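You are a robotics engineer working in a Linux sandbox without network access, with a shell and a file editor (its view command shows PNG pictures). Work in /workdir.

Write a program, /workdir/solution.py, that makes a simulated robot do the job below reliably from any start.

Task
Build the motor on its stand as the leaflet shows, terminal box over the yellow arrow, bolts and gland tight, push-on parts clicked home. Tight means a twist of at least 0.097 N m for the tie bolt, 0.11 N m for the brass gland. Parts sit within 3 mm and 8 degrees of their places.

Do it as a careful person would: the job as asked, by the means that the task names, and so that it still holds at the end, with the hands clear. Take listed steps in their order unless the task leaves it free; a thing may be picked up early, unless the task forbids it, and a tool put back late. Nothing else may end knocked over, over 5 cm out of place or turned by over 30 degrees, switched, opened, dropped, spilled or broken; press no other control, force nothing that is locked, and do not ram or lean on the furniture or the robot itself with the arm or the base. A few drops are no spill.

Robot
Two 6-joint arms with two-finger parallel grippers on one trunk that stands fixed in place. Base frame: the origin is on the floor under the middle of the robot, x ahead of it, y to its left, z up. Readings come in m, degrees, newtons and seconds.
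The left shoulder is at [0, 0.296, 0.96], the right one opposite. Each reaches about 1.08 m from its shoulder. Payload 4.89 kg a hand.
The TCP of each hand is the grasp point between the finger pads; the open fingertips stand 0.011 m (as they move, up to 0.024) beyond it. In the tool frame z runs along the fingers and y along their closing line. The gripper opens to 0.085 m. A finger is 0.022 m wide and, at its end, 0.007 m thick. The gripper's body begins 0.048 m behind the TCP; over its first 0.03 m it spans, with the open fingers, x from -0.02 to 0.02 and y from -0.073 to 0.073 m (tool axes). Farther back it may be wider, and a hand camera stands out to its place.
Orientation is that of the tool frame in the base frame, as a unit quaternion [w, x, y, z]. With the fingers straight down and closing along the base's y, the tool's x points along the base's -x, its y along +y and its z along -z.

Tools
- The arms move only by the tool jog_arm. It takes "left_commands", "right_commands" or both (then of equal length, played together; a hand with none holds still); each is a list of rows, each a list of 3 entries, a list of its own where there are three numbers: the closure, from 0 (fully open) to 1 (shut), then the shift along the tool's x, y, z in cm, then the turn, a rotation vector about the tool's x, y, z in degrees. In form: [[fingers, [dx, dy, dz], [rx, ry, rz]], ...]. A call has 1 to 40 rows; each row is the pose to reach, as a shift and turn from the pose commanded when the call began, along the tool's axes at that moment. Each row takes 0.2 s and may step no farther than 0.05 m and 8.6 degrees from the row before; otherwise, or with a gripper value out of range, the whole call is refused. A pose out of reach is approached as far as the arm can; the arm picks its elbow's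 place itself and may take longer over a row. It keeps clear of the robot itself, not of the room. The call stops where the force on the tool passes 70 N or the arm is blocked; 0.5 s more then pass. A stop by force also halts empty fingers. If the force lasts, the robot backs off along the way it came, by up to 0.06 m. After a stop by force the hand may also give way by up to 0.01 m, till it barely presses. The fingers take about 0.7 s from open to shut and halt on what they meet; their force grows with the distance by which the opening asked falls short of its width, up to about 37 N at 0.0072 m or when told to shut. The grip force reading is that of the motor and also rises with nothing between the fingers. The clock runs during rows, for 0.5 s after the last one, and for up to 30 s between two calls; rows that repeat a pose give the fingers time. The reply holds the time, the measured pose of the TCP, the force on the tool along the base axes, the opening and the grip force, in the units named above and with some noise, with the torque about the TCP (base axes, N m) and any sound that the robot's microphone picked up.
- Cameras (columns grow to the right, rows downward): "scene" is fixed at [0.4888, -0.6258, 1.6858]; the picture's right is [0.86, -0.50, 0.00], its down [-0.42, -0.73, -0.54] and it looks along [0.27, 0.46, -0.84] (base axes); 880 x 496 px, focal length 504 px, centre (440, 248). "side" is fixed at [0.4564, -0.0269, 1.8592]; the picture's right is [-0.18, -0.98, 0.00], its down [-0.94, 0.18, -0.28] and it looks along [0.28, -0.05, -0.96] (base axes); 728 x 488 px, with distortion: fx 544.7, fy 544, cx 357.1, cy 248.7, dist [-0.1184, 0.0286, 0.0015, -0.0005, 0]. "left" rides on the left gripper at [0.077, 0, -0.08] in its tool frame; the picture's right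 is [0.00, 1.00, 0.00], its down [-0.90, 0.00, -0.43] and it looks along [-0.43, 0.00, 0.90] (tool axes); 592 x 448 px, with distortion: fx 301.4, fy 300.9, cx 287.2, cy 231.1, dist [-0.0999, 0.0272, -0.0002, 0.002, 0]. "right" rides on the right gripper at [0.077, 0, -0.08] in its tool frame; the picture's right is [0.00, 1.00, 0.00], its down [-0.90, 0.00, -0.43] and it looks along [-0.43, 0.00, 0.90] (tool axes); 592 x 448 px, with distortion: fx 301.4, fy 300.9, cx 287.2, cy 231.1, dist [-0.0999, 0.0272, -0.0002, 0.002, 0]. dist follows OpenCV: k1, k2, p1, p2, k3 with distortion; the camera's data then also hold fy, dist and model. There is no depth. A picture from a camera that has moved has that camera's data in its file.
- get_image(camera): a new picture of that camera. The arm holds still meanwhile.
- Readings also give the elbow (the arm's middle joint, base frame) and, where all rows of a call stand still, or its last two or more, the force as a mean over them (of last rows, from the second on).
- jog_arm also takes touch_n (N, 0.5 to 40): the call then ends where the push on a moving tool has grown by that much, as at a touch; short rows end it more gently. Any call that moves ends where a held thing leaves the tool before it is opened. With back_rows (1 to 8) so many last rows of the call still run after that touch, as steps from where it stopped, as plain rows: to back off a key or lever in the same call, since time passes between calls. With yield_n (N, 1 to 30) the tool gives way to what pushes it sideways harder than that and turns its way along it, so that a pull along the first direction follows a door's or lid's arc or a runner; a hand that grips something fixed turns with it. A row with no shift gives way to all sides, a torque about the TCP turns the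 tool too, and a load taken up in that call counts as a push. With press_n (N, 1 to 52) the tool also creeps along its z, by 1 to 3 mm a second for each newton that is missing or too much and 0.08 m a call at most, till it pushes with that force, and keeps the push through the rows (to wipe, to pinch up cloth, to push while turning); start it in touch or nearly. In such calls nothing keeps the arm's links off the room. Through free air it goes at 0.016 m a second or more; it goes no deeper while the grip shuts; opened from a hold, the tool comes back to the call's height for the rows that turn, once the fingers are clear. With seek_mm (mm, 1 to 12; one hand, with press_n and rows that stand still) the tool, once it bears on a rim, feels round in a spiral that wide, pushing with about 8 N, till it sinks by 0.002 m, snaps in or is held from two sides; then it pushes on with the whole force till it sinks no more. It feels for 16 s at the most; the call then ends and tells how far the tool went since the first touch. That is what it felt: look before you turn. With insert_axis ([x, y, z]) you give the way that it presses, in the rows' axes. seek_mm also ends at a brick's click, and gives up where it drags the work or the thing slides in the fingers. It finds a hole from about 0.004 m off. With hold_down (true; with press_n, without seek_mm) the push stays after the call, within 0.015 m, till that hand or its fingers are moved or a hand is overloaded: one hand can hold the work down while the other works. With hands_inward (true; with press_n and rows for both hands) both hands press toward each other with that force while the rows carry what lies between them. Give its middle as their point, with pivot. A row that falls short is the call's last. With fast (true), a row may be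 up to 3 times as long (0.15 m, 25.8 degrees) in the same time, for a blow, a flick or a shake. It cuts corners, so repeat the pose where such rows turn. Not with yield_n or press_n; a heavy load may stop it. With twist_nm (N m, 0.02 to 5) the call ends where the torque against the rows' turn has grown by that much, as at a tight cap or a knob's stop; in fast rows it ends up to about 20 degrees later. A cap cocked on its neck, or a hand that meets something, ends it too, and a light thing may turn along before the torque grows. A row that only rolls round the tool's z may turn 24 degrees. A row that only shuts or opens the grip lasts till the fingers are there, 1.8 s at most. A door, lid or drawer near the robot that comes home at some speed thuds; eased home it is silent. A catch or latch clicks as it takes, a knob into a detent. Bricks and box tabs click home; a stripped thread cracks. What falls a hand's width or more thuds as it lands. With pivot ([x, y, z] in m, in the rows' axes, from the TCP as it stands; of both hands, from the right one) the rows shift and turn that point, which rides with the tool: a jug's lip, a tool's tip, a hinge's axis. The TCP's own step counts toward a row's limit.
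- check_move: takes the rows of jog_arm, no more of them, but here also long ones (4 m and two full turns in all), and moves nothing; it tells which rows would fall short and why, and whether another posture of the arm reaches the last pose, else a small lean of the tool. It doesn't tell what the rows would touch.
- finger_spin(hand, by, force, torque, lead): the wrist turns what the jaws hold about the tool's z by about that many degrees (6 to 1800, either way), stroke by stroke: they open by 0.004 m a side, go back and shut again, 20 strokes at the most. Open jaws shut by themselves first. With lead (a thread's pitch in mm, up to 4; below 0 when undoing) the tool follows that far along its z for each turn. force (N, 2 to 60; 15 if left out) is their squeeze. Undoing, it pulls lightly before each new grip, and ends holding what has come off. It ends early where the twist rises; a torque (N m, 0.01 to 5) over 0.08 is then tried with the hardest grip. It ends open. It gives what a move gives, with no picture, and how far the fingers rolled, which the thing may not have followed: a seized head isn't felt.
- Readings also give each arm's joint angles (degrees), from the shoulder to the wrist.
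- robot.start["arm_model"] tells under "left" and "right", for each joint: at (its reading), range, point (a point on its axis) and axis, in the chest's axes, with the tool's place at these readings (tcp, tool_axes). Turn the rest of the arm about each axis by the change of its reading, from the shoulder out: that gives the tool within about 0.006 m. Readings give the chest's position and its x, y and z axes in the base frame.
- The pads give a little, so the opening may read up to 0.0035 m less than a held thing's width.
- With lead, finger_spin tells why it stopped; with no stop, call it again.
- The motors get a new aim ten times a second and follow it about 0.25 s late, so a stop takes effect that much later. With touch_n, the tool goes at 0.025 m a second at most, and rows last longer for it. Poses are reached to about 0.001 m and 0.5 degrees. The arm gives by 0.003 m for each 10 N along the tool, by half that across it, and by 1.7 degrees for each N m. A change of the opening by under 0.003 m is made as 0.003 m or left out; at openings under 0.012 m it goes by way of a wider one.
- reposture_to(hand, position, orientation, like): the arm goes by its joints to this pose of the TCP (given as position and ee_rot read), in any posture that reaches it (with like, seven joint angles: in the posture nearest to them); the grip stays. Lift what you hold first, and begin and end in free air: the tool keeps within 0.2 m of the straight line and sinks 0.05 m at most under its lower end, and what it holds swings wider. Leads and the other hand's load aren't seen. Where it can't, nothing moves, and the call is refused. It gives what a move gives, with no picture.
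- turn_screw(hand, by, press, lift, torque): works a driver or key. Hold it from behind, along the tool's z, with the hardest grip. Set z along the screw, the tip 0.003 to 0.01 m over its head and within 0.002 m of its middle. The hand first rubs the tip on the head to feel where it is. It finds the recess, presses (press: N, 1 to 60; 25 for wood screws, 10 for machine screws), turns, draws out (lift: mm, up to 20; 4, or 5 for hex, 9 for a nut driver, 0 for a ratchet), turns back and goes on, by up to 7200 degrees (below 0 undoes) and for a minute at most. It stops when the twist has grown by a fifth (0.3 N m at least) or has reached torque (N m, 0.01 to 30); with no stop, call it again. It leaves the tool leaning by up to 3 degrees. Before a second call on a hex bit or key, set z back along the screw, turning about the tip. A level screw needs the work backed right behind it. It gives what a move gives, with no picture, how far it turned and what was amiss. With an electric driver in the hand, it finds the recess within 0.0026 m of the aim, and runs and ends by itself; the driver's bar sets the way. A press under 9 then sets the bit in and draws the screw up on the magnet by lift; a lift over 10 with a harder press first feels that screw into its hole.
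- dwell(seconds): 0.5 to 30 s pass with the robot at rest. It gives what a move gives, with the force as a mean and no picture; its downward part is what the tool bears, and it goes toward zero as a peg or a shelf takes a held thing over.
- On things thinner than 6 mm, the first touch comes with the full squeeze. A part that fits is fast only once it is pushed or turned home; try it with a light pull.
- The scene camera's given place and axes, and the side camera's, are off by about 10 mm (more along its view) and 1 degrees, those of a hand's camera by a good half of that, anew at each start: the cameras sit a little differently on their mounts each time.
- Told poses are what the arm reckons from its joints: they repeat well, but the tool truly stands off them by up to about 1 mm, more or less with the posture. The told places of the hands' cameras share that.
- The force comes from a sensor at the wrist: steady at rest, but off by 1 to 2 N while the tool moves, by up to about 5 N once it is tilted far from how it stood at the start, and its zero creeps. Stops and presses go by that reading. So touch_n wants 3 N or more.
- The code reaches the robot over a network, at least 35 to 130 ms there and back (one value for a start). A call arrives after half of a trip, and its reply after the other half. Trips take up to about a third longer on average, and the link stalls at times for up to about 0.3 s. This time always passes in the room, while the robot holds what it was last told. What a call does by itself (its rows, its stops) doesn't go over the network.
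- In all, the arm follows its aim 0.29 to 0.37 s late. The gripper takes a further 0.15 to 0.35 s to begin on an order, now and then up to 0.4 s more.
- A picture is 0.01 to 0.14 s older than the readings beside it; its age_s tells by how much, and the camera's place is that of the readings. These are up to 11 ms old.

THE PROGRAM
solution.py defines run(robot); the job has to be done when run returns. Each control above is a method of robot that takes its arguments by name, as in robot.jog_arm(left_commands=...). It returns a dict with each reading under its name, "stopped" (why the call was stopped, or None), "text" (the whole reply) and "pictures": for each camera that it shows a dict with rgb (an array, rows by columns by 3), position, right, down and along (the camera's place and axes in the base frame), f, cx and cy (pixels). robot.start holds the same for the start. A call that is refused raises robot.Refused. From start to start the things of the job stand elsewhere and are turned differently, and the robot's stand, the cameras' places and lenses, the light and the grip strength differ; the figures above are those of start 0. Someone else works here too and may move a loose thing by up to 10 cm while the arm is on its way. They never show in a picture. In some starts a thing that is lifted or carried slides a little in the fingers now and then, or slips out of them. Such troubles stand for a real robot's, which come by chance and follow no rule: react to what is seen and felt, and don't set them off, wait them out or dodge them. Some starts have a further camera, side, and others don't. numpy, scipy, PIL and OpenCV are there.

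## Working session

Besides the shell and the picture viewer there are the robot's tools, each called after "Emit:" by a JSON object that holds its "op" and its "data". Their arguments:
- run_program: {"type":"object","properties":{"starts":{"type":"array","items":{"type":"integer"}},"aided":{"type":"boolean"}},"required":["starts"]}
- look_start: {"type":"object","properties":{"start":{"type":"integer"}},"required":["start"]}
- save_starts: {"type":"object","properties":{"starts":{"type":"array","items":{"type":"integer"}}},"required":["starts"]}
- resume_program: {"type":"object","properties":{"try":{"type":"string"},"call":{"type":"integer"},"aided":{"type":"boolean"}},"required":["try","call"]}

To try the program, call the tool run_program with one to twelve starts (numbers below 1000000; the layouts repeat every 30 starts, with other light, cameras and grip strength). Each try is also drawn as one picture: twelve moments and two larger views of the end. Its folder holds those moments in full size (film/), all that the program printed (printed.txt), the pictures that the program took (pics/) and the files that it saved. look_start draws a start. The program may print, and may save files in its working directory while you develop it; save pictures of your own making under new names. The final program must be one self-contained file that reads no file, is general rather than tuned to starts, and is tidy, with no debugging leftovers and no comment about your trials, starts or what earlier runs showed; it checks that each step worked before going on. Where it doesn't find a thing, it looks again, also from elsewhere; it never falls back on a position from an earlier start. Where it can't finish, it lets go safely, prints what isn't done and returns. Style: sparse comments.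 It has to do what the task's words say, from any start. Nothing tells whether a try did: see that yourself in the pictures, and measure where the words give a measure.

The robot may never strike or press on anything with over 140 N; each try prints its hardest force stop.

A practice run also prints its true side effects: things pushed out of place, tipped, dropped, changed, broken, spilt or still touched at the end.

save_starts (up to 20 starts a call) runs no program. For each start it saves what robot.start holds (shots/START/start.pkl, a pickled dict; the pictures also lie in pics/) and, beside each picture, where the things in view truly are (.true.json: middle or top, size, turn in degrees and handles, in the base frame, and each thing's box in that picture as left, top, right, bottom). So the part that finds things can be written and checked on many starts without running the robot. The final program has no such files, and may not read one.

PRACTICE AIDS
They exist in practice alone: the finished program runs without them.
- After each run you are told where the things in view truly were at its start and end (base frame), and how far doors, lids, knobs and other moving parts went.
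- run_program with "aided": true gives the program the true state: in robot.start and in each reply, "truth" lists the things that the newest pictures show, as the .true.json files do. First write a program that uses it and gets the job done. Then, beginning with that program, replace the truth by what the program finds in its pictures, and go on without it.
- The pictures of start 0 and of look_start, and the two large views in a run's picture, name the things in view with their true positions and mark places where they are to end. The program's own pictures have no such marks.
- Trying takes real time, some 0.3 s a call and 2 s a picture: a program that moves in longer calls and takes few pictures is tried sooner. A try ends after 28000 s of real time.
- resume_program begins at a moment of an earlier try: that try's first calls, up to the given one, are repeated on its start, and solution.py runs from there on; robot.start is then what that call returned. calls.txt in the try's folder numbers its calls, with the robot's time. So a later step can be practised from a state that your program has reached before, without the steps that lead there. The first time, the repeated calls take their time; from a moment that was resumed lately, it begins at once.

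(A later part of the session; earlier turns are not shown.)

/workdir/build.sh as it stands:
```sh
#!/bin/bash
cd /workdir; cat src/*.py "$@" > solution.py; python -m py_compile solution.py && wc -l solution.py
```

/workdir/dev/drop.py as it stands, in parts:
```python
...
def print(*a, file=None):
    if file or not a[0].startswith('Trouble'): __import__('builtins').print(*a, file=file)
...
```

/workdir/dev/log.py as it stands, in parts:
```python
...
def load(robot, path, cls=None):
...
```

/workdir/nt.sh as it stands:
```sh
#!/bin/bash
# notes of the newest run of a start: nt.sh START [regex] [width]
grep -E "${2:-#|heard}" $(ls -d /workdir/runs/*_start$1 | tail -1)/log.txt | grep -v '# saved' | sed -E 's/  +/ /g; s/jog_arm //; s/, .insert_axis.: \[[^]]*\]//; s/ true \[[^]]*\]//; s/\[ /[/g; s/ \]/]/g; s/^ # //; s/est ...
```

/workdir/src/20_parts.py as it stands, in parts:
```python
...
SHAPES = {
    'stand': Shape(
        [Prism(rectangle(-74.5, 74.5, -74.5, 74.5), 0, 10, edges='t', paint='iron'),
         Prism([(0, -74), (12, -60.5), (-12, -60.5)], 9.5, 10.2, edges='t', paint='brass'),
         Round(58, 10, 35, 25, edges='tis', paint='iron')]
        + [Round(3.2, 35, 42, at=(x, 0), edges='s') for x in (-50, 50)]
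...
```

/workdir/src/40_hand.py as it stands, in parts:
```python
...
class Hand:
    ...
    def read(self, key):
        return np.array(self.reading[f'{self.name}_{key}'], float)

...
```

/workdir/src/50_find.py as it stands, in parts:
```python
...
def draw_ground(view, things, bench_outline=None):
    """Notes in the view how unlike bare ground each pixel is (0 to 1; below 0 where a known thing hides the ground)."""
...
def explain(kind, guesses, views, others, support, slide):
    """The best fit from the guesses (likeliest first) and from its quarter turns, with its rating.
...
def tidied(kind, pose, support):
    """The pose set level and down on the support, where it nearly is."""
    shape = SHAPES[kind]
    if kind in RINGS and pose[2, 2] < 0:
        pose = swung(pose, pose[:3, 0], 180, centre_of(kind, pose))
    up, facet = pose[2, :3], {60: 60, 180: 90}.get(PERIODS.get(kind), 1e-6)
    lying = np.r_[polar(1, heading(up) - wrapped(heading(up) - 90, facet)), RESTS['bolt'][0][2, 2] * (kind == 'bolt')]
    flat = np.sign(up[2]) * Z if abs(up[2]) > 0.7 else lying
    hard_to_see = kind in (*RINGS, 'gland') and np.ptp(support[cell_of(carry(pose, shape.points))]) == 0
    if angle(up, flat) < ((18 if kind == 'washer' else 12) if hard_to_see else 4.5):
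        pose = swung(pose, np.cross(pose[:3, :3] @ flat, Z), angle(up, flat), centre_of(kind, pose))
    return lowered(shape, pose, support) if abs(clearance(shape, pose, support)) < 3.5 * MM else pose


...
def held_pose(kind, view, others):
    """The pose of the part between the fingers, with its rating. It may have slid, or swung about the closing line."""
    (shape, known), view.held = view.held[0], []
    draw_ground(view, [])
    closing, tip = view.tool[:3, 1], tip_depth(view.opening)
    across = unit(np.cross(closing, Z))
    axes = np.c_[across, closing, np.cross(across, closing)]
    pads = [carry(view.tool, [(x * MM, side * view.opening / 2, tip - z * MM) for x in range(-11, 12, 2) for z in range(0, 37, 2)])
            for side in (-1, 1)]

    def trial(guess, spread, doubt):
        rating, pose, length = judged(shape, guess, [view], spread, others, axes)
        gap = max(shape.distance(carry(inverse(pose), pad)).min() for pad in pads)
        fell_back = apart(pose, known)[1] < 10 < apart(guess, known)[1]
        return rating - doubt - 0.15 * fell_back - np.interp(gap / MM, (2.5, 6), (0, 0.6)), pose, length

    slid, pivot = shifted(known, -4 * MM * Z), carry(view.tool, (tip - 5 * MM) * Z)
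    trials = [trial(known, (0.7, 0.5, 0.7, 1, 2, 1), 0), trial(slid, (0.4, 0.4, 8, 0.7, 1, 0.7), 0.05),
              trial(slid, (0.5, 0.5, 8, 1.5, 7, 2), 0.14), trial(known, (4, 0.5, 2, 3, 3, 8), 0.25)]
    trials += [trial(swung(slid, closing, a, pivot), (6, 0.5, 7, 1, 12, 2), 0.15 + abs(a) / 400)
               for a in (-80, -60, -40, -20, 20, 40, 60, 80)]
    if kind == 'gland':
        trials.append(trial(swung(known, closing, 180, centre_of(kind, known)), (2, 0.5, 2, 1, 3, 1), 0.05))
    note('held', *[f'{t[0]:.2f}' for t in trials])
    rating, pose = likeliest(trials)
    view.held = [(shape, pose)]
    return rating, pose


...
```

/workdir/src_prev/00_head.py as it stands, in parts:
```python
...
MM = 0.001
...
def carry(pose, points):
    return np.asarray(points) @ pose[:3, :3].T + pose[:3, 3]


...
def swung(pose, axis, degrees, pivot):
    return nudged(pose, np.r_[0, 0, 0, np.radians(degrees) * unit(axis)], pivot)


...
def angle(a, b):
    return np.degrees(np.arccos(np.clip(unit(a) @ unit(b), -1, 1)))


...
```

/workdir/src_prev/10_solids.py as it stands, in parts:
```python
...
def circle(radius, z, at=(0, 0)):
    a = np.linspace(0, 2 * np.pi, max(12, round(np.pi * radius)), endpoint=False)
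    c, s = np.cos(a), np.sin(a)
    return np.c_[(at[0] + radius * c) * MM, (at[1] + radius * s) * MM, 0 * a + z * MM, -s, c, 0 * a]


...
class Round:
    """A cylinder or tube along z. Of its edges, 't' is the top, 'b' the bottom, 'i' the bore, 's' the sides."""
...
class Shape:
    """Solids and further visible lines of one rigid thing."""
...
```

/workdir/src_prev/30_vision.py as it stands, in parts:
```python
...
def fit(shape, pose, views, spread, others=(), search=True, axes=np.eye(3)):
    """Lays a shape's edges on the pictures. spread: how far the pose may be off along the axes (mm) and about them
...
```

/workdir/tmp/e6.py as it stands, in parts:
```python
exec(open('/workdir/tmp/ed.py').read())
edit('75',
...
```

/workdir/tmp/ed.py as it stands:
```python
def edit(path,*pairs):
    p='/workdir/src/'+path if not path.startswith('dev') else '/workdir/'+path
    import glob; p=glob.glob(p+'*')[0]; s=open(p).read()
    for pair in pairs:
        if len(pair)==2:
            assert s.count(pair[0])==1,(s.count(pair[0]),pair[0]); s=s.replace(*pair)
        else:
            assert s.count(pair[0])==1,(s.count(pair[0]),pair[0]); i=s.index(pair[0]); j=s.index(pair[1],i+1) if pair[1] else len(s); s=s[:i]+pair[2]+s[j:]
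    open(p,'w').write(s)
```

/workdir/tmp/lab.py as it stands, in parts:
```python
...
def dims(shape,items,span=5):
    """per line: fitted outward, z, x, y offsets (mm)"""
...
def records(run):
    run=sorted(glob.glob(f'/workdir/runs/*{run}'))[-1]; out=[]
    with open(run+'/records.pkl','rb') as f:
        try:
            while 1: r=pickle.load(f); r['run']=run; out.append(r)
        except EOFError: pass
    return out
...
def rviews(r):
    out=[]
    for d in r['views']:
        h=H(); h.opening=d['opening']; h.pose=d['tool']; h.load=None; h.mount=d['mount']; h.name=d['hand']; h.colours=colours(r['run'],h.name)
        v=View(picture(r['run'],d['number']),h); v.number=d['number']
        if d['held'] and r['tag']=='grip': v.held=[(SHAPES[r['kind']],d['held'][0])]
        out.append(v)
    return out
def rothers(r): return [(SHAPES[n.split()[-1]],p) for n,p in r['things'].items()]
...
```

```bash
cd /workdir; cat > tmp/g4.py <<'E'
exec(open('/workdir/tmp/lab.py').read())
cv2.setNumThreads(1)
runs=[os.path.basename(d) for d in sorted(glob.glob('/workdir/runs/027_*')+glob.glob('/workdir/runs/033_*')) if os.path.exists(d+'/records.pkl')]
for kind in sys.argv[1:]:
    items=[]; m=[]
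    for run in runs:
        for r in records(run):
            if r['kind']==kind and r['tag'] in('grip','tidied','confirm') and r['pose'] is not None and r['rest'][0]>0.8:
                vs=rviews(r)
                for v in vs: v.held=[]
                p=r['pose']
                if r['tag']=='confirm' and angle(p[:3,2],Z)<20: p=swung(p,np.cross(p[:3,2],Z)+1e-9,angle(p[:3,2],Z),carry(p,SHAPES[kind].middle))
                a=fit(SHAPES[kind],p,vs,(1,1,1,.3,.3,2)); m.append(a[1]); items+=[(a[0],v) for v in vs]
    print(kind,len(m),round(np.mean(m)*100))
    dims(SHAPES[kind],items[:90],3)
E
python tmp/g4.py washer seal collar lid block capacitor bolt fan
```

```text
washer 52 81
  line 0 c=[0. 0. 4.] half=[15. 15.] out +0.00 z +0.01 xy -0.01 -0.03 q 0.89
  line 1 c=[0. 0. 0.] half=[15. 15.] out -0.03 z +0.08 xy +0.02 +0.06 q 1.05
  line 2 c=[0. 0. 4.] half=[6. 6.] out -0.20 z -1.37 xy -0.22 -0.03 q 0.73
seal 60 87
  line 0 c=[0. 0. 8.] half=[11. 11.] out -0.09 z -0.01 xy +0.04 +0.01 q 0.78
  line 1 c=[0. 0. 0.] half=[11. 11.] out -0.04 z +0.28 xy +0.11 -0.00 q 0.85
  line 2 c=[0. 0. 8.] half=[6. 6.] out +0.10 z -0.42 xy -0.07 +0.01 q 0.81
collar 49 91
  line 0 c=[0. 0. 8.] half=[9.3 9.3] out -0.03 z -0.13 xy +0.06 +0.03 q 0.85
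  line 1 c=[0. 0. 0.] half=[9.3 9.3] out -0.01 z +0.13 xy +0.05 -0.03 q 0.97
  line 2 c=[ 0. -0.  8.] half=[5.8 5.7] out +0.23 z -0.10 xy -0.06 -0.01 q 0.93
lid 71 86
  line 0 c=[ 0.  0. 22.] half=[22. 18.] out -0.01 z -0.08 xy -0.02 +0.02 q 0.74
  line 1 c=[0. 0. 0.] half=[22. 18.] out +0.11 z +0.19 xy +0.18 -0.15 q 0.98
block 74 85
  line 0 c=[ 0.  0. 34.] half=[16. 11.] out -0.26 z -0.15 xy +0.01 +0.19 q 0.73
  line 1 c=[0. 0. 0.] half=[16. 11.] out -0.04 z +0.04 xy -0.00 +0.01 q 0.76
  line 6 c=[-10.   -5.   34.3] half=[2.5 2.5] out -0.11 z +0.06 xy -0.10 -0.19 q 0.85
  line 7 c=[-10.    5.   34.3] half=[2.5 2.5] out -0.12 z +0.04 xy -0.10 -0.02 q 0.80
  line 8 c=[ 0.  -5.  34.3] half=[2.5 2.5] out -0.12 z +0.02 xy -0.02 -0.18 q 0.82
  line 9 c=[ 0.   5.  34.3] half=[2.5 2.5] out -0.11 z -0.00 xy +0.04 -0.02 q 0.81
  line 10 c=[10.  -5.  34.3] half=[2.5 2.5] out -0.09 z +0.06 xy +0.08 -0.13 q 0.80
  line 11 c=[10.   5.  34.3] half=[2.5 2.5] out -0.09 z +0.01 xy +0.10 -0.01 q 0.80
capacitor 73 85
  line 0 c=[ 0.  0. 36.] half=[15. 15.] out -0.06 z +0.09 xy +0.12 -0.02 q 1.06
  line 1 c=[0. 0. 0.] half=[15. 15.] out +0.19 z +0.28 xy +0.16 -0.02 q 0.94
  line 2 c=[ 0.  0. 48.] half=[15. 15.] out +0.05 z +0.05 xy +0.06 +0.00 q 1.14
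  line 3 c=[ 0.  0. 56.] half=[15. 15.] out -0.01 z -0.23 xy -0.04 +0.01 q 0.86
bolt 204 70
  line 0 c=[0. 0. 0.] half=[2.6 2.6] out -0.21 z +0.28 xy -0.17 +0.15 q 0.30
  line 1 c=[-0.  0. 99.] half=[6.9 6.4] out -0.26 z -0.21 xy -0.04 -0.05 q 0.87
  line 2 c=[-0.  0. 85.] half=[6.9 6.4] out -0.05 z +1.01 xy -0.05 +0.12 q 0.58
fan 44 85
  line 0 c=[0. 0. 2.] half=[42. 42.] out +0.05 z +0.11 xy +0.01 -0.00 q 0.97
  line 1 c=[ 0.  0. 27.] half=[12. 12.] out -0.23 z -0.02 xy -0.02 +0.01 q 0.73
  line 2 c=[ 0. -0. 27.] half=[5.8 5.7] out -0.04 z -0.10 xy +0.01 +0.02 q 1.08
```

```bash
cd /workdir; cat > tmp/r2.py <<'E'
exec(open('/workdir/tmp/lab.py').read())
cv2.setNumThreads(1)
import multiprocessing as mp
if sys.argv[1]=='new':
    for k,(radius,height,bore,paint) in dict(washer=(15,4,6,'dark'),seal=(11,8,6,'green'),collar=(9.3,8,6,'red')).items():
        SHAPES[k]=Shape([Round(radius, 0, height, bore, paint=paint)], [circle(bore,0)], 2.5 * MM)
runs=[os.path.basename(d) for d in sorted(glob.glob('/workdir/runs/027_*')+glob.glob('/workdir/runs/03[3-9]_*')) if os.path.exists(d+'/records.pkl')]
def one(run):
    seen=set(); out=[]; big=np.load(f'/workdir/runs/{run}/big.npz'); support,outline=big['support'],big['outline']
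    for r in records(run):
        if r['tag']=='confirm' and r['kind'] in ('washer','seal','collar') and r['name'] not in seen and r['pose'] is not None:
            seen.add(r['name']); vs=rviews(r); o=rothers(r)
            for v in vs: draw_ground(v,o,outline)
            rating,p=explain(r['kind'],[r['before']],vs,o,support,5)
            a=angle(p[:3,2],Z); out.append((r['kind'],round(min(a,180-a)),rating))
        if r['tag']=='grip' and r['kind'] in ('washer','seal','collar'):
            v=rviews(r)[0]; before=v.tool@r['grips'][v.hand.name]; v.held=[(SHAPES[r['kind']],before)]
            rating,p=held_pose(r['kind'],v,rothers(r)); a=angle(p[:3,2],Z)
            out.append((r['kind']+' grip',round(min(a,180-a)),rating))
    return out
if __name__=='__main__':
    with mp.Pool(2) as p: R=sum(p.map(one,runs,1),[])
    for k in sorted({r[0] for r in R}): print(k,sorted(r[1] for r in R if r[0]==k)[-14:],round(np.mean([r[2] for r in R if r[0]==k]),2),round(min(r[2] for r in R if r[0]==k),2))
E
python tmp/r2.py old; python tmp/r2.py new
```

```text
collar [1, 1, 1, 2, 2, 2, 2, 2, 3, 3, 4, 4, 4, 4] 1.1 1.0
collar grip [0, 0, 0, 0, 0, 0, 0, 0, 0, 0, 1, 1, 1, 1] 1.26 1.11
seal [1, 1, 1, 1, 1, 2, 2, 2, 2, 3, 3, 3, 4, 16] 1.15 1.1
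seal grip [1, 1, 1, 1, 1, 1, 1, 1, 1, 1, 1, 1, 2, 20] 1.09 0.84
washer [2, 2, 3, 7, 8, 8, 8, 8, 9, 9, 9, 9, 9, 10] 1.18 1.07
washer grip [0, 0, 1, 1, 1, 1, 1, 1, 1, 1, 1, 1, 1, 2] 1.1 1.01
collar [1, 1, 1, 1, 1, 2, 2, 2, 2, 3, 4, 4, 4, 5] 1.08 0.99
collar grip [1, 1, 1, 1, 1, 1, 1, 1, 1, 1, 1, 1, 1, 1] 1.26 1.15
seal [1, 1, 1, 1, 1, 1, 1, 2, 2, 2, 2, 3, 3, 3] 1.14 1.09
seal grip [1, 1, 1, 1, 1, 1, 1, 1, 1, 1, 1, 2, 4, 20] 1.05 0.83
washer [3, 8, 8, 8, 8, 8, 9, 9, 9, 9, 10, 10, 10, 10] 1.16 1.09
washer grip [0, 0, 0, 0, 1, 1, 1, 1, 1, 1, 1, 1, 1, 2] 1.03 0.93
```

```bash
cd /workdir; python - <<'E'
exec(open('/workdir/tmp/ed.py').read())
edit('50',("if angle(up, flat) < ((18 if kind == 'washer' else 12) if hard_to_see else 4.5):","if angle(up, flat) < (18 if hard_to_see else 4.5):"),
("(2, 0.5, 2, 1, 3, 1), 0.05))","(2, 0.5, 2, 1, 3, 1), 0.1))"))
E
./build.sh dev/log.py; for s in 1000 1004 1016; do tail -1 runs/033_start$s/log.txt; done; ./nt.sh 1016 '# (spin|screwed|touch|push)'; du -sh runs; df -h /workdir | tail -1
```

```text
2079 solution.py
   # cpu 208 real 2365 rss 411
   # cpu 306 real 3477 rss 430
   # cpu 197 real 4165 rss 390
spin first bolt left 42.69 lean 10.0 roll -18.09
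screwed True 44.9 no truth
spin second bolt left 0.21 lean 0.0 roll -14.2
screwed True 44.34 no truth
spin third bolt left 43.03 lean 7.0 roll -59.75
screwed True 44.8 no truth
spin fourth bolt left 0.74 lean 0.0 roll -78.8
screwed True 44.13 no truth
spin gland right 13.75 lean 0.0 roll -38.62
screwed True 85.76 no truth
touch lid 87.16
push 34 85.26 True no truth
touch fan 152.35
push 34 150.92 True no truth
touch collar 179.55
push 34 177.61 True no truth
touch cowl 127.0
push 34 125.72 True no truth
5.1G	runs
/dev/vda        252G  6.7G   75G   9% /
```

Emit:
{"op": "run_program", "data": {"starts": [1020,1021,1022,1023,1024,1025,1026,1027,1028,1029]}}

```text
start 1020: the program ran to its end; ended at 2622 s after 882 calls; force stops 0; side effects: none; picture: runs/034_start1020/film.png
truly, at the start (base frame, m): motor flange middle [0.966, 0.023, 0.735], turned 176.0 degrees; stator frame middle [0.918, 0.201, 0.765], turned 170.0 degrees; rear shield middle [0.751, 0.278, 0.738], turned 91.0 degrees; small rotor middle [0.706, -0.012, 0.813], turned -164.0 degrees; sealed bearing middle [0.663, -0.154, 0.752], turned -86.0 degrees; sealed bearing middle [0.667, -0.213, 0.752], turned -86.0 degrees; preload washer middle [0.671, -0.273, 0.749], turned -86.0 degrees; shaft seal middle [0.674, -0.328, 0.751], turned -86.0 degrees; motor capacitor middle [0.87, -0.503, 0.753], turned 171.0 degrees; terminal block middle [0.927, -0.397, 0.736], turned 101.0 degrees; tie bolt middle [0.853, -0.221, 0.784], turned -86.0 degrees; tie bolt middle [0.856, -0.269, 0.784], turned -86.0 degrees; tie bolt middle [0.859, -0.317, 0.784], turned -86.0 degrees; tie bolt middle [0.862, -0.365, 0.784], turned -86.0 degrees; brass gland middle [0.756, -0.091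, 0.735], turned -121.0 degrees; terminal box lid middle [0.977, -0.155, 0.736], turned -5.0 degrees
truly, at the end (base frame, m): motor flange middle [0.82, 0.0, 0.77], turned 179.0 degrees; stator frame middle [0.798, 0.019, 0.808], turned -91.0 degrees; rear shield middle [0.821, 0.0, 0.856], turned 89.0 degrees; small rotor middle [0.82, 0.0, 0.825], turned -167.0 degrees; sealed bearing middle [0.82, 0.0, 0.778], turned -92.0 degrees; sealed bearing middle [0.82, 0.0, 0.853], turned -68.0 degrees; preload washer middle [0.82, 0.0, 0.86], turned -67.0 degrees; shaft seal middle [0.821, 0.0, 0.873], turned -61.0 degrees; motor capacitor middle [0.821, 0.074, 0.804], turned -85.0 degrees; terminal block middle [0.739, 0.001, 0.811], turned 90.0 degrees; tie bolt middle [0.855, -0.036, 0.819], turned 166.0 degrees; tie bolt middle [0.785, 0.036, 0.819], turned -123.0 degrees; tie bolt middle [0.856, 0.035, 0.819], turned -73.0 degrees; tie bolt middle [0.784, -0.035, 0.819], turned -71.0 degrees; brass gland middle [0.739, -0.041, 0.828], turned 31.0 degrees; terminal box lid middle [0.739, 0.001, 0.823], turned -90.0 degrees
The motor is built.

start 1021: the program ran to its end; ended at 2771 s after 916 calls; force stops 0; side effects: none; picture: runs/034_start1021/film.png
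truly, at the start (base frame, m): motor flange middle [0.672, 0.12, 0.735], turned 76.0 degrees; stator frame middle [0.958, 0.302, 0.765], turned 74.0 degrees; rear shield middle [0.728, 0.35, 0.738], turned -23.0 degrees; small rotor middle [0.954, -0.21, 0.813], turned 19.0 degrees; sealed bearing middle [0.685, -0.06, 0.752], turned -90.0 degrees; sealed bearing middle [0.685, -0.12, 0.752], turned -90.0 degrees; preload washer middle [0.685, -0.18, 0.749], turned -90.0 degrees; shaft seal middle [0.685, -0.235, 0.751], turned -90.0 degrees; motor capacitor middle [1.046, -0.192, 0.753], turned 134.0 degrees; terminal block middle [0.632, -0.052, 0.742], turned -94.0 degrees; tie bolt middle [0.87, -0.14, 0.784], turned -90.0 degrees; tie bolt middle [0.87, -0.188, 0.784], turned -90.0 degrees; tie bolt middle [0.87, -0.236, 0.784], turned -90.0 degrees; tie bolt middle [0.87, -0.284, 0.784], turned -90.0 degrees; brass gland middle [0.921, -0.357, 0.735], turned -92.0 degrees; terminal box lid middle [0.805, 0.008, 0.742], turned 55.0 degrees
truly, at the end (base frame, m): motor flange middle [0.82, 0.1, 0.77], turned 90.0 degrees; stator frame middle [0.798, 0.119, 0.808], turned -90.0 degrees; rear shield middle [0.82, 0.1, 0.856], turned 0.0 degrees; small rotor middle [0.82, 0.1, 0.825], turned 48.0 degrees; sealed bearing middle [0.82, 0.1, 0.778], turned -75.0 degrees; sealed bearing middle [0.82, 0.1, 0.853], turned -68.0 degrees; preload washer middle [0.82, 0.1, 0.86], turned -62.0 degrees; shaft seal middle [0.82, 0.1, 0.873], turned -59.0 degrees; motor capacitor middle [0.82, 0.174, 0.804], turned 89.0 degrees; terminal block middle [0.739, 0.1, 0.811], turned -91.0 degrees; tie bolt middle [0.855, 0.064, 0.819], turned -75.0 degrees; tie bolt middle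 [0.785, 0.135, 0.819], turned -116.0 degrees; tie bolt middle [0.856, 0.135, 0.819], turned -135.0 degrees; tie bolt middle [0.785, 0.065, 0.819], turned -131.0 degrees; brass gland middle [0.739, 0.059, 0.828], turned 127.0 degrees; terminal box lid middle [0.739, 0.101, 0.823], turned 90.0 degrees
Trouble: the collar is not in its place.
Trouble: the collar sits badly in the fingers.
The motor is built.

start 1022: the program ran to its end; ended at 3888 s after 1780 calls; force stops 0; side effects: none; picture: runs/034_start1022/film.png
truly, at the start (base frame, m): motor flange middle [0.814, 0.276, 0.735], turned -21.0 degrees; stator frame middle [1.004, 0.255, 0.765], turned 80.0 degrees; rear shield middle [0.721, 0.441, 0.738], turned -104.0 degrees; small rotor middle [0.778, 0.056, 0.813], turned -155.0 degrees; sealed bearing middle [0.727, -0.095, 0.752], turned -91.0 degrees; sealed bearing middle [0.726, -0.155, 0.752], turned -91.0 degrees; preload washer middle [0.726, -0.215, 0.749], turned -91.0 degrees; shaft seal middle [0.725, -0.27, 0.751], turned -91.0 degrees; motor capacitor middle [0.704, 0.04, 0.753], turned -129.0 degrees; terminal block middle [0.729, -0.314, 0.752], turned -92.0 degrees; tie bolt middle [0.911, -0.177, 0.784], turned -91.0 degrees; tie bolt middle [0.911, -0.225, 0.784], turned -91.0 degrees; tie bolt middle [0.91, -0.273, 0.784], turned -91.0 degrees; tie bolt middle [0.909, -0.321, 0.784], turned -91.0 degrees; brass gland middle [0.844, -0.08, 0.745], turned 179.0 degrees; terminal box lid middle [0.699, -0.428, 0.736], turned 152.0 degrees
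truly, at the end (base frame, m): motor flange middle [0.87, 0.05, 0.77], turned 0.0 degrees; stator frame middle [0.848, 0.069, 0.808], turned -90.0 degrees; rear shield middle [0.87, 0.049, 0.856], turned 179.0 degrees; small rotor middle [0.87, 0.049, 0.825], turned -158.0 degrees; sealed bearing middle [0.87, 0.049, 0.778], turned -71.0 degrees; sealed bearing middle [0.87, 0.049, 0.853], turned -72.0 degrees; preload washer middle [0.87, 0.049, 0.86], turned -57.0 degrees; shaft seal middle [0.87, 0.049, 0.873], turned -91.0 degrees; motor capacitor middle [0.87, 0.124, 0.804], turned 156.0 degrees; terminal block middle [0.789, 0.05, 0.811], turned -91.0 degrees; tie bolt middle [0.905, 0.014, 0.819], turned -131.0 degrees; tie bolt middle [0.835, 0.085, 0.819], turned -115.0 degrees; tie bolt middle [0.906, 0.085, 0.819], turned -69.0 degrees; tie bolt middle [0.834, 0.015, 0.819], turned -131.0 degrees; brass gland middle [0.789, 0.008, 0.828], turned 150.0 degrees; terminal box lid middle [0.789, 0.05, 0.823], turned 90.0 degrees
Trouble: the collar slipped out of the fingers.
The motor is built.

start 1023: the program ran to its end; ended at 2963 s after 1009 calls; force stops 0; side effects: none; picture: runs/034_start1023/film.png
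truly, at the start (base frame, m): motor flange middle [0.712, 0.381, 0.735], turned 75.0 degrees; stator frame middle [0.921, 0.39, 0.765], turned 64.0 degrees; rear shield middle [0.73, 0.551, 0.738], turned 65.0 degrees; small rotor middle [0.622, 0.06, 0.813], turned -159.0 degrees; sealed bearing middle [0.685, 0.04, 0.752], turned -90.0 degrees; sealed bearing middle [0.685, -0.02, 0.752], turned -90.0 degrees; preload washer middle [0.685, -0.08, 0.749], turned -90.0 degrees; shaft seal middle [0.685, -0.135, 0.751], turned -90.0 degrees; motor capacitor middle [0.762, -0.343, 0.753], turned 150.0 degrees; terminal block middle [0.625, -0.152, 0.742], turned -173.0 degrees; tie bolt middle [0.87, -0.04, 0.784], turned -90.0 degrees; tie bolt middle [0.87, -0.088, 0.784], turned -90.0 degrees; tie bolt middle [0.87, -0.136, 0.784], turned -90.0 degrees; tie bolt middle [0.87, -0.184, 0.784], turned -90.0 degrees; brass gland middle [0.785, 0.111, 0.735], turned -110.0 degrees; terminal box lid middle [1.008, -0.187, 0.736], turned -166.0 degrees
truly, at the end (base frame, m): motor flange middle [0.82, 0.199, 0.77], turned 90.0 degrees; stator frame middle [0.798, 0.218, 0.808], turned -90.0 degrees; rear shield middle [0.82, 0.2, 0.856], turned 0.0 degrees; small rotor middle [0.82, 0.2, 0.825], turned -157.0 degrees; sealed bearing middle [0.82, 0.2, 0.778], turned -104.0 degrees; sealed bearing middle [0.82, 0.2, 0.853], turned -73.0 degrees; preload washer middle [0.82, 0.2, 0.86], turned -71.0 degrees; shaft seal middle [0.821, 0.2, 0.873], turned -58.0 degrees; motor capacitor middle [0.82, 0.274, 0.804], turned 105.0 degrees; terminal block middle [0.739, 0.199, 0.811], turned -90.0 degrees; tie bolt middle [0.855, 0.164, 0.819], turned -106.0 degrees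; tie bolt middle [0.785, 0.235, 0.819], turned -125.0 degrees; tie bolt middle [0.856, 0.235, 0.819], turned 8.0 degrees; tie bolt middle [0.785, 0.164, 0.819], turned -134.0 degrees; brass gland middle [0.739, 0.157, 0.828], turned 90.0 degrees; terminal box lid middle [0.739, 0.199, 0.823], turned -90.0 degrees
Trouble: the stator slipped out of the fingers.
Trouble: the third bolt slipped out of the fingers.
Trouble: the third bolt sits badly in the fingers.
The motor is built.

start 1024: the program ran to its end; ended at 2478 s after 835 calls; force stops 0; side effects: none; picture: runs/034_start1024/film.png
truly, at the start (base frame, m): motor flange middle [0.726, 0.199, 0.735], turned 127.0 degrees; stator frame middle [0.948, 0.147, 0.765], turned -5.0 degrees; rear shield middle [0.685, 0.39, 0.738], turned -132.0 degrees; small rotor middle [0.698, -0.009, 0.813], turned -180.0 degrees; sealed bearing middle [0.694, -0.155, 0.752], turned -90.0 degrees; sealed bearing middle [0.695, -0.215, 0.752], turned -90.0 degrees; preload washer middle [0.695, -0.275, 0.749], turned -90.0 degrees; shaft seal middle [0.695, -0.33, 0.751], turned -90.0 degrees; motor capacitor middle [0.967, -0.485, 0.753], turned 173.0 degrees; terminal block middle [0.677, -0.462, 0.742], turned 159.0 degrees; tie bolt middle [0.88, -0.234, 0.784], turned -90.0 degrees; tie bolt middle [0.88, -0.282, 0.784], turned -90.0 degrees; tie bolt middle [0.88, -0.33, 0.784], turned -90.0 degrees; tie bolt middle [0.881, -0.378, 0.784], turned -90.0 degrees; brass gland middle [0.647, -0.281, 0.738], turned -96.0 degrees; terminal box lid middle [1.01, -0.304, 0.736], turned -48.0 degrees
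truly, at the end (base frame, m): motor flange middle [0.82, 0.0, 0.77], turned 90.0 degrees; stator frame middle [0.798, 0.019, 0.808], turned -90.0 degrees; rear shield middle [0.82, 0.0, 0.856], turned 179.0 degrees; small rotor middle [0.82, 0.0, 0.825], turned 162.0 degrees; sealed bearing middle [0.82, 0.0, 0.778], turned -90.0 degrees; sealed bearing middle [0.82, 0.0, 0.853], turned -56.0 degrees; preload washer middle [0.82, 0.0, 0.86], turned -71.0 degrees; shaft seal middle [0.821, 0.0, 0.873], turned -43.0 degrees; motor capacitor middle [0.821, 0.074, 0.804], turned -83.0 degrees; terminal block middle [0.739, 0.001, 0.811], turned 89.0 degrees; tie bolt middle [0.855, -0.035, 0.819], turned -130.0 degrees; tie bolt middle [0.785, 0.036, 0.819], turned -120.0 degrees; tie bolt middle [0.856, 0.035, 0.819], turned -72.0 degrees; tie bolt middle [0.784, -0.035, 0.819], turned -70.0 degrees; brass gland middle [0.739, -0.041, 0.828], turned 149.0 degrees; terminal box lid middle [0.739, 0.001, 0.823], turned -90.0 degrees
The motor is built.

start 1025: the program ran to its end; ended at 2643 s after 889 calls; force stops 0; side effects: none; picture: runs/034_start1025/film.png
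truly, at the start (base frame, m): motor flange middle [0.744, 0.393, 0.735], turned 17.0 degrees; stator frame middle [0.948, 0.322, 0.765], turned -32.0 degrees; rear shield middle [0.713, 0.556, 0.738], turned -5.0 degrees; small rotor middle [0.971, 0.108, 0.747], turned 47.0 degrees; sealed bearing middle [0.685, 0.04, 0.752], turned -90.0 degrees; sealed bearing middle [0.685, -0.02, 0.752], turned -90.0 degrees; preload washer middle [0.685, -0.08, 0.749], turned -90.0 degrees; shaft seal middle [0.685, -0.135, 0.751], turned -90.0 degrees; motor capacitor middle [0.789, 0.071, 0.763], turned -22.0 degrees; terminal block middle [0.684, 0.145, 0.742], turned 87.0 degrees; tie bolt middle [0.87, -0.04, 0.784], turned -90.0 degrees; tie bolt middle [0.87, -0.088, 0.784], turned -90.0 degrees; tie bolt middle [0.87, -0.136, 0.784], turned -90.0 degrees; tie bolt middle [0.87, -0.184, 0.784], turned -90.0 degrees; brass gland middle [0.921, -0.068, 0.735], turned -54.0 degrees; terminal box lid middle [1.03, -0.137, 0.736], turned 75.0 degrees
truly, at the end (base frame, m): motor flange middle [0.82, 0.2, 0.77], turned 0.0 degrees; stator frame middle [0.798, 0.219, 0.808], turned -90.0 degrees; rear shield middle [0.82, 0.199, 0.856], turned -1.0 degrees; small rotor middle [0.82, 0.199, 0.825], turned -12.0 degrees; sealed bearing middle [0.82, 0.199, 0.778], turned -75.0 degrees; sealed bearing middle [0.82, 0.199, 0.853], turned -54.0 degrees; preload washer middle [0.82, 0.199, 0.86], turned -140.0 degrees; shaft seal middle [0.82, 0.199, 0.873], turned -56.0 degrees; motor capacitor middle [0.82, 0.274, 0.804], turned -102.0 degrees; terminal block middle [0.739, 0.2, 0.811], turned 90.0 degrees; tie bolt middle [0.855, 0.164, 0.819], turned -143.0 degrees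; tie bolt middle [0.785, 0.235, 0.819], turned -125.0 degrees; tie bolt middle [0.856, 0.235, 0.819], turned 174.0 degrees; tie bolt middle [0.785, 0.164, 0.819], turned -136.0 degrees; brass gland middle [0.739, 0.158, 0.828], turned 150.0 degrees; terminal box lid middle [0.739, 0.2, 0.823], turned 89.0 degrees
Trouble: the capacitor sits badly in the fingers.
The motor is built.

start 1026: the program ran to its end; ended at 2954 s after 1016 calls; force stops 0; side effects: none; picture: runs/034_start1026/film.png
truly, at the start (base frame, m): motor flange middle [0.758, 0.344, 0.735], turned -66.0 degrees; stator frame middle [0.944, 0.305, 0.765], turned 169.0 degrees; rear shield middle [0.753, 0.527, 0.738], turned -42.0 degrees; small rotor middle [0.754, 0.005, 0.747], turned 93.0 degrees; sealed bearing middle [0.673, -0.068, 0.752], turned -88.0 degrees; sealed bearing middle [0.675, -0.128, 0.752], turned -88.0 degrees; preload washer middle [0.676, -0.188, 0.749], turned -88.0 degrees; shaft seal middle [0.678, -0.243, 0.751], turned -88.0 degrees; motor capacitor middle [0.937, -0.299, 0.74], turned 87.0 degrees; terminal block middle [0.783, 0.224, 0.742], turned 69.0 degrees; tie bolt middle [0.86, -0.142, 0.784], turned -88.0 degrees; tie bolt middle [0.862, -0.19, 0.784], turned -88.0 degrees; tie bolt middle [0.863, -0.238, 0.784], turned -88.0 degrees; tie bolt middle [0.865, -0.286, 0.784], turned -88.0 degrees; brass gland middle [0.932, -0.33, 0.735], turned 76.0 degrees; terminal box lid middle [0.701, 0.162, 0.736], turned 41.0 degrees
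truly, at the end (base frame, m): motor flange middle [0.82, 0.1, 0.77], turned -90.0 degrees; stator frame middle [0.798, 0.118, 0.808], turned -90.0 degrees; rear shield middle [0.82, 0.099, 0.856], turned -90.0 degrees; small rotor middle [0.82, 0.099, 0.825], turned -116.0 degrees; sealed bearing middle [0.82, 0.1, 0.778], turned -76.0 degrees; sealed bearing middle [0.82, 0.099, 0.853], turned -67.0 degrees; preload washer middle [0.82, 0.099, 0.86], turned 26.0 degrees; shaft seal middle [0.821, 0.099, 0.873], turned -49.0 degrees; motor capacitor middle [0.82, 0.174, 0.804], turned 55.0 degrees; terminal block middle [0.739, 0.1, 0.811], turned 90.0 degrees; tie bolt middle [0.855, 0.064, 0.819], turned -136.0 degrees; tie bolt middle [0.785, 0.135, 0.819], turned -124.0 degrees; tie bolt middle [0.856, 0.135, 0.819], turned -133.0 degrees; tie bolt middle [0.784, 0.065, 0.819], turned -126.0 degrees; brass gland middle [0.739, 0.058, 0.828], turned 150.0 degrees; terminal box lid middle [0.739, 0.1, 0.823], turned 90.0 degrees
Trouble: the lid slipped out of the fingers.
Trouble: the seal slipped out of the fingers.
Trouble: the seal is not in its place.
The motor is built.

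start 1027: the program ran to its end; ended at 2435 s after 806 calls; force stops 0; side effects: none; picture: runs/034_start1027/film.png
truly, at the start (base frame, m): motor flange middle [0.681, 0.113, 0.735], turned -148.0 degrees; stator frame middle [0.924, 0.282, 0.765], turned 162.0 degrees; rear shield middle [0.703, 0.308, 0.738], turned -22.0 degrees; small rotor middle [0.968, -0.038, 0.813], turned 9.0 degrees; sealed bearing middle [0.669, -0.045, 0.752], turned -88.0 degrees; sealed bearing middle [0.671, -0.105, 0.752], turned -88.0 degrees; preload washer middle [0.674, -0.165, 0.749], turned -88.0 degrees; shaft seal middle [0.676, -0.219, 0.751], turned -88.0 degrees; motor capacitor middle [0.721, -0.179, 0.763], turned 162.0 degrees; terminal block middle [0.629, -0.379, 0.742], turned 156.0 degrees; tie bolt middle [0.857, -0.117, 0.784], turned -88.0 degrees; tie bolt middle [0.859, -0.165, 0.784], turned -88.0 degrees; tie bolt middle [0.861, -0.213, 0.784], turned -88.0 degrees; tie bolt middle [0.863, -0.261, 0.784], turned -88.0 degrees; brass gland middle [0.927, -0.114, 0.735], turned 172.0 degrees; terminal box lid middle [0.797, -0.406, 0.736], turned 128.0 degrees
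truly, at the end (base frame, m): motor flange middle [0.82, 0.1, 0.77], turned 180.0 degrees; stator frame middle [0.797, 0.118, 0.808], turned -90.0 degrees; rear shield middle [0.82, 0.099, 0.856], turned -1.0 degrees; small rotor middle [0.82, 0.099, 0.825], turned 23.0 degrees; sealed bearing middle [0.82, 0.099, 0.778], turned -76.0 degrees; sealed bearing middle [0.82, 0.099, 0.853], turned -74.0 degrees; preload washer middle [0.82, 0.1, 0.86], turned -73.0 degrees; shaft seal middle [0.82, 0.099, 0.873], turned -59.0 degrees; motor capacitor middle [0.82, 0.174, 0.804], turned 102.0 degrees; terminal block middle [0.739, 0.1, 0.811], turned 89.0 degrees; tie bolt middle [0.855, 0.064, 0.819], turned -139.0 degrees; tie bolt middle [0.785, 0.135, 0.819], turned 178.0 degrees; tie bolt middle [0.856, 0.135, 0.819], turned -125.0 degrees; tie bolt middle [0.784, 0.065, 0.819], turned -64.0 degrees; brass gland middle [0.738, 0.058, 0.828], turned 149.0 degrees; terminal box lid middle [0.739, 0.1, 0.823], turned 90.0 degrees
The motor is built.

start 1028: the program ran to its end; ended at 2503 s after 827 calls; force stops 0; side effects: none; picture: runs/034_start1028/film.png
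truly, at the start (base frame, m): motor flange middle [0.735, 0.31, 0.735], turned -77.0 degrees; stator frame middle [0.921, 0.285, 0.765], turned 16.0 degrees; rear shield middle [0.791, 0.502, 0.738], turned 26.0 degrees; small rotor middle [0.952, 0.095, 0.813], turned -31.0 degrees; sealed bearing middle [0.657, -0.031, 0.752], turned -90.0 degrees; sealed bearing middle [0.657, -0.091, 0.752], turned -90.0 degrees; preload washer middle [0.657, -0.151, 0.749], turned -90.0 degrees; shaft seal middle [0.658, -0.206, 0.751], turned -90.0 degrees; motor capacitor middle [0.625, 0.1, 0.753], turned 27.0 degrees; terminal block middle [0.893, -0.064, 0.746], turned -24.0 degrees; tie bolt middle [0.842, -0.111, 0.784], turned -90.0 degrees; tie bolt middle [0.843, -0.159, 0.784], turned -90.0 degrees; tie bolt middle [0.843, -0.207, 0.784], turned -90.0 degrees; tie bolt middle [0.843, -0.255, 0.784], turned -90.0 degrees; brass gland middle [0.74, 0.015, 0.736], turned -97.0 degrees; terminal box lid middle [0.958, -0.016, 0.736], turned 169.0 degrees
truly, at the end (base frame, m): motor flange middle [0.82, 0.1, 0.77], turned -91.0 degrees; stator frame middle [0.798, 0.119, 0.808], turned -90.0 degrees; rear shield middle [0.82, 0.1, 0.856], turned -1.0 degrees; small rotor middle [0.82, 0.1, 0.825], turned -32.0 degrees; sealed bearing middle [0.82, 0.1, 0.778], turned -76.0 degrees; sealed bearing middle [0.82, 0.1, 0.853], turned -10.0 degrees; preload washer middle [0.82, 0.1, 0.86], turned -94.0 degrees; shaft seal middle [0.82, 0.1, 0.873], turned -60.0 degrees; motor capacitor middle [0.82, 0.174, 0.804], turned -48.0 degrees; terminal block middle [0.739, 0.1, 0.811], turned 90.0 degrees; tie bolt middle [0.855, 0.064, 0.819], turned -132.0 degrees; tie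 bolt middle [0.785, 0.135, 0.819], turned -118.0 degrees; tie bolt middle [0.856, 0.135, 0.819], turned -124.0 degrees; tie bolt middle [0.784, 0.065, 0.819], turned -65.0 degrees; brass gland middle [0.738, 0.058, 0.828], turned 150.0 degrees; terminal box lid middle [0.739, 0.1, 0.823], turned 90.0 degrees
The motor is built.

start 1029: the program ran to its end; ended at 2469 s after 829 calls; force stops 0; side effects: none; picture: runs/034_start1029/film.png
truly, at the start (base frame, m): motor flange middle [0.734, 0.299, 0.735], turned -150.0 degrees; stator frame middle [0.912, 0.304, 0.765], turned 6.0 degrees; rear shield middle [0.669, 0.531, 0.738], turned -126.0 degrees; small rotor middle [0.911, 0.135, 0.813], turned 100.0 degrees; sealed bearing middle [0.682, -0.06, 0.752], turned -87.0 degrees; sealed bearing middle [0.685, -0.12, 0.752], turned -87.0 degrees; preload washer middle [0.688, -0.18, 0.749], turned -87.0 degrees; shaft seal middle [0.691, -0.235, 0.751], turned -87.0 degrees; motor capacitor middle [0.962, 0.031, 0.753], turned -58.0 degrees; terminal block middle [0.659, 0.079, 0.742], turned -21.0 degrees; tie bolt middle [0.871, -0.13, 0.784], turned -87.0 degrees; tie bolt middle [0.873, -0.178, 0.784], turned -87.0 degrees; tie bolt middle [0.876, -0.226, 0.784], turned -87.0 degrees; tie bolt middle [0.878, -0.274, 0.784], turned -87.0 degrees; brass gland middle [0.955, -0.232, 0.735], turned 5.0 degrees; terminal box lid middle [0.737, 0.004, 0.741], turned 55.0 degrees
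truly, at the end (base frame, m): motor flange middle [0.82, 0.1, 0.77], turned 180.0 degrees; stator frame middle [0.798, 0.119, 0.808], turned -91.0 degrees; rear shield middle [0.82, 0.1, 0.856], turned 179.0 degrees; small rotor middle [0.82, 0.099, 0.825], turned 104.0 degrees; sealed bearing middle [0.82, 0.1, 0.778], turned -75.0 degrees; sealed bearing middle [0.82, 0.1, 0.853], turned -61.0 degrees; preload washer middle [0.82, 0.099, 0.86], turned -52.0 degrees; shaft seal middle [0.82, 0.099, 0.873], turned -60.0 degrees; motor capacitor middle [0.821, 0.174, 0.804], turned -87.0 degrees; terminal block middle [0.739, 0.1, 0.811], turned -91.0 degrees; tie bolt middle [0.855, 0.064, 0.819], turned -70.0 degrees; tie bolt middle [0.785, 0.135, 0.819], turned -124.0 degrees; tie bolt middle [0.856, 0.135, 0.819], turned -133.0 degrees; tie bolt middle [0.784, 0.065, 0.819], turned -66.0 degrees; brass gland middle [0.738, 0.059, 0.828], turned 150.0 degrees; terminal box lid middle [0.739, 0.101, 0.823], turned 89.0 degrees
Trouble: the stator slipped out of the fingers.
The motor is built.
```

```bash
cd /workdir; for s in 1020 1021 1022 1023 1024 1025 1026 1027 1028 1029; do echo -n "$s: "; ./nt.sh $s '# (touch|push)' | awk '{printf "%s ", $1=="touch"? $2" "$3 : $2"N "$4}'; echo; done; for s in 1021 1023 1025; do echo "=== $s"; ./nt.sh $s '# (plan|confirm|grip|search|TROUBLE|seated|felt|pressed|sought|drag|guide)' 150 | grep -B7 -A7 -E 'TROUBLE.*(badly|not in)' | cut -c1-130; done
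```

```text
1020: lid 87.06 34N True fan 152.65 34N True collar 179.07 34N True cowl 126.62 34N True 
1021: lid 86.96 34N True fan 151.89 34N True collar 178.87 34N True cowl 126.73 34N True 
1022: lid 87.26 34N True fan 152.37 34N True collar 179.54 34N True cowl 127.2 34N True 
1023: lid 87.06 34N True fan 151.79 34N True collar 179.27 34N True cowl 126.36 34N True 
1024: lid 87.06 34N True fan 152.17 34N True collar 178.57 34N True cowl 126.23 34N True 
1025: lid 86.66 34N True fan 151.49 34N True collar 178.67 34N True cowl 125.66 34N True 
1026: lid 87.16 34N True fan 152.19 34N True collar 179.27 34N True cowl 126.73 34N True 
1027: lid 86.46 34N True fan 151.19 34N True collar 178.47 34N True cowl 125.72 34N True 
1028: lid 87.26 34N True fan 151.89 34N True collar 178.87 34N True cowl 126.63 34N True 
1029: lid 87.06 34N True fan 151.99 34N True collar 179.27 34N True cowl 126.62 34N True 
=== 1021
plan collar left 9.84 lean 8 width 19 8.0 8.0 direct [820.5 100.6 909.5]
grip collar 1.3 turned 0.53 [-0.1 0. -0.3] pics 147 no truth
grip collar 1.29 turned 0.14 [0.1 -0.1 -0.1] pics 149 no truth
guide rotor 0.52 76.6 [-0. -1. 0.] pics 148,149 no truth
felt 1.49
seated collar 1.23 [0.9 -0.7 2.] pics 150,151 no truth
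seated collar 1.19 [0.3 -0.6 3.1] pics 152,153,154 no truth
TROUBLE the collar is not in its place 
seated collar 1.24 [0.7 -0.5 2.6] pics 155,156 no truth
seated collar 1.2 [0.3 -0.5 3.2] pics 157,158,159 no truth
plan collar left 6.27 lean 6 width 19 8.0 8.0 direct [820.5 100.6 909.5]
confirm collar 0.86 pics 160,161 no truth
plan collar left 3.9 lean 0 width 19 8.0 8.0 direct [820.5 100.6 907.]
grip collar 1.14 turned 13.33 [-0.6 0.4 -0.5] pics 162 no truth
TROUBLE the collar sits badly in the fingers 
plan collar left 5.45 lean 0 width 19 8.0 8.0 direct [820.5 100.6 905.]
confirm collar 1.4 pics 163,164 no truth
plan collar left 5.45 lean 0 width 19 8.0 8.0 direct [820.5 100.6 905.]
grip collar 1.25 turned 0.67 [-0.2 -0. -0.2] pics 165 no truth
grip collar 1.27 turned 0.33 [0. -0. -0.] pics 167 no truth
guide rotor 0.79 73.38 [0.1 -0.1 0.] pics 166,167 no truth
felt -0.21
=== 1023
TROUBLE the third bolt slipped out of the fingers 
confirm gland 0.8 pics 94,95,96 no truth
search third bolt 0.83 pics 94,95,96 no truth
plan third bolt left 60.02 lean 50 width 15 8.0 8.0 direct [854.8 235.2 780.5]
confirm third bolt 0.71 pics 97,98 no truth
plan third bolt left 59.5 lean 50 width 15 8.0 8.0 direct [854.8 235.2 780.5]
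grip third bolt 0.58 turned 23.01 [-4.5 -4.5 -29.9] pics 99 no truth
TROUBLE the third bolt sits badly in the fingers 
plan third bolt left 21.69 lean 47 width 13 8.0 8.0 direct [854.8 235.2 776.]
confirm third bolt 0 pics 100,101 NONE
search third bolt 0.95 pics 102,103,104 no truth
plan third bolt left 48.72 lean 51 width 15 8.0 8.0 direct [854.8 235.2 780.5]
confirm third bolt 0.58 pics 105,106 no truth
search third bolt 0.91 pics 107,108,109 no truth
plan third bolt left 45.49 lean 51 width 15 8.0 8.0 direct [854.8 235.2 780.5]
=== 1025
guide shield 0.72 527.64 [0.1 0.3 0.] pics 96,97 no truth
felt -0.02
seated fourth bolt 0.94 [-0.5 0.4 -0.3] pics 98,99 no truth
plan capacitor left 0.87 lean 8 width 30 8.0 8.0 direct [819.4 273.7 776.]
confirm capacitor 1.18 pics 100,101 no truth
plan capacitor left 0.62 lean 2 width 30 8.0 8.0 direct [819.4 273.7 776.]
grip capacitor 0.61 turned 22.14 [19.8 -4.8 0.7] pics 102 no truth
TROUBLE the capacitor sits badly in the fingers 
plan capacitor left 0.85 lean 8 width 30 8.0 8.0 direct [819.4 273.7 776.]
confirm capacitor 1.24 pics 103,104 no truth
plan capacitor left 30.55 lean 0 width 30 4.0 8.0 relay [644. 347.9 740.]
grip capacitor 0.91 turned 1.62 [0.6 -0.2 -0.2] pics 105 no truth
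grip capacitor 0.99 turned 0.63 [0.2 -0. -0.6] pics 106 no truth
plan capacitor left 17.85 lean 45 width 30 8.0 8.0 direct [819.4 273.7 776.]
confirm capacitor 1.18 pics 107,108 no truth
```

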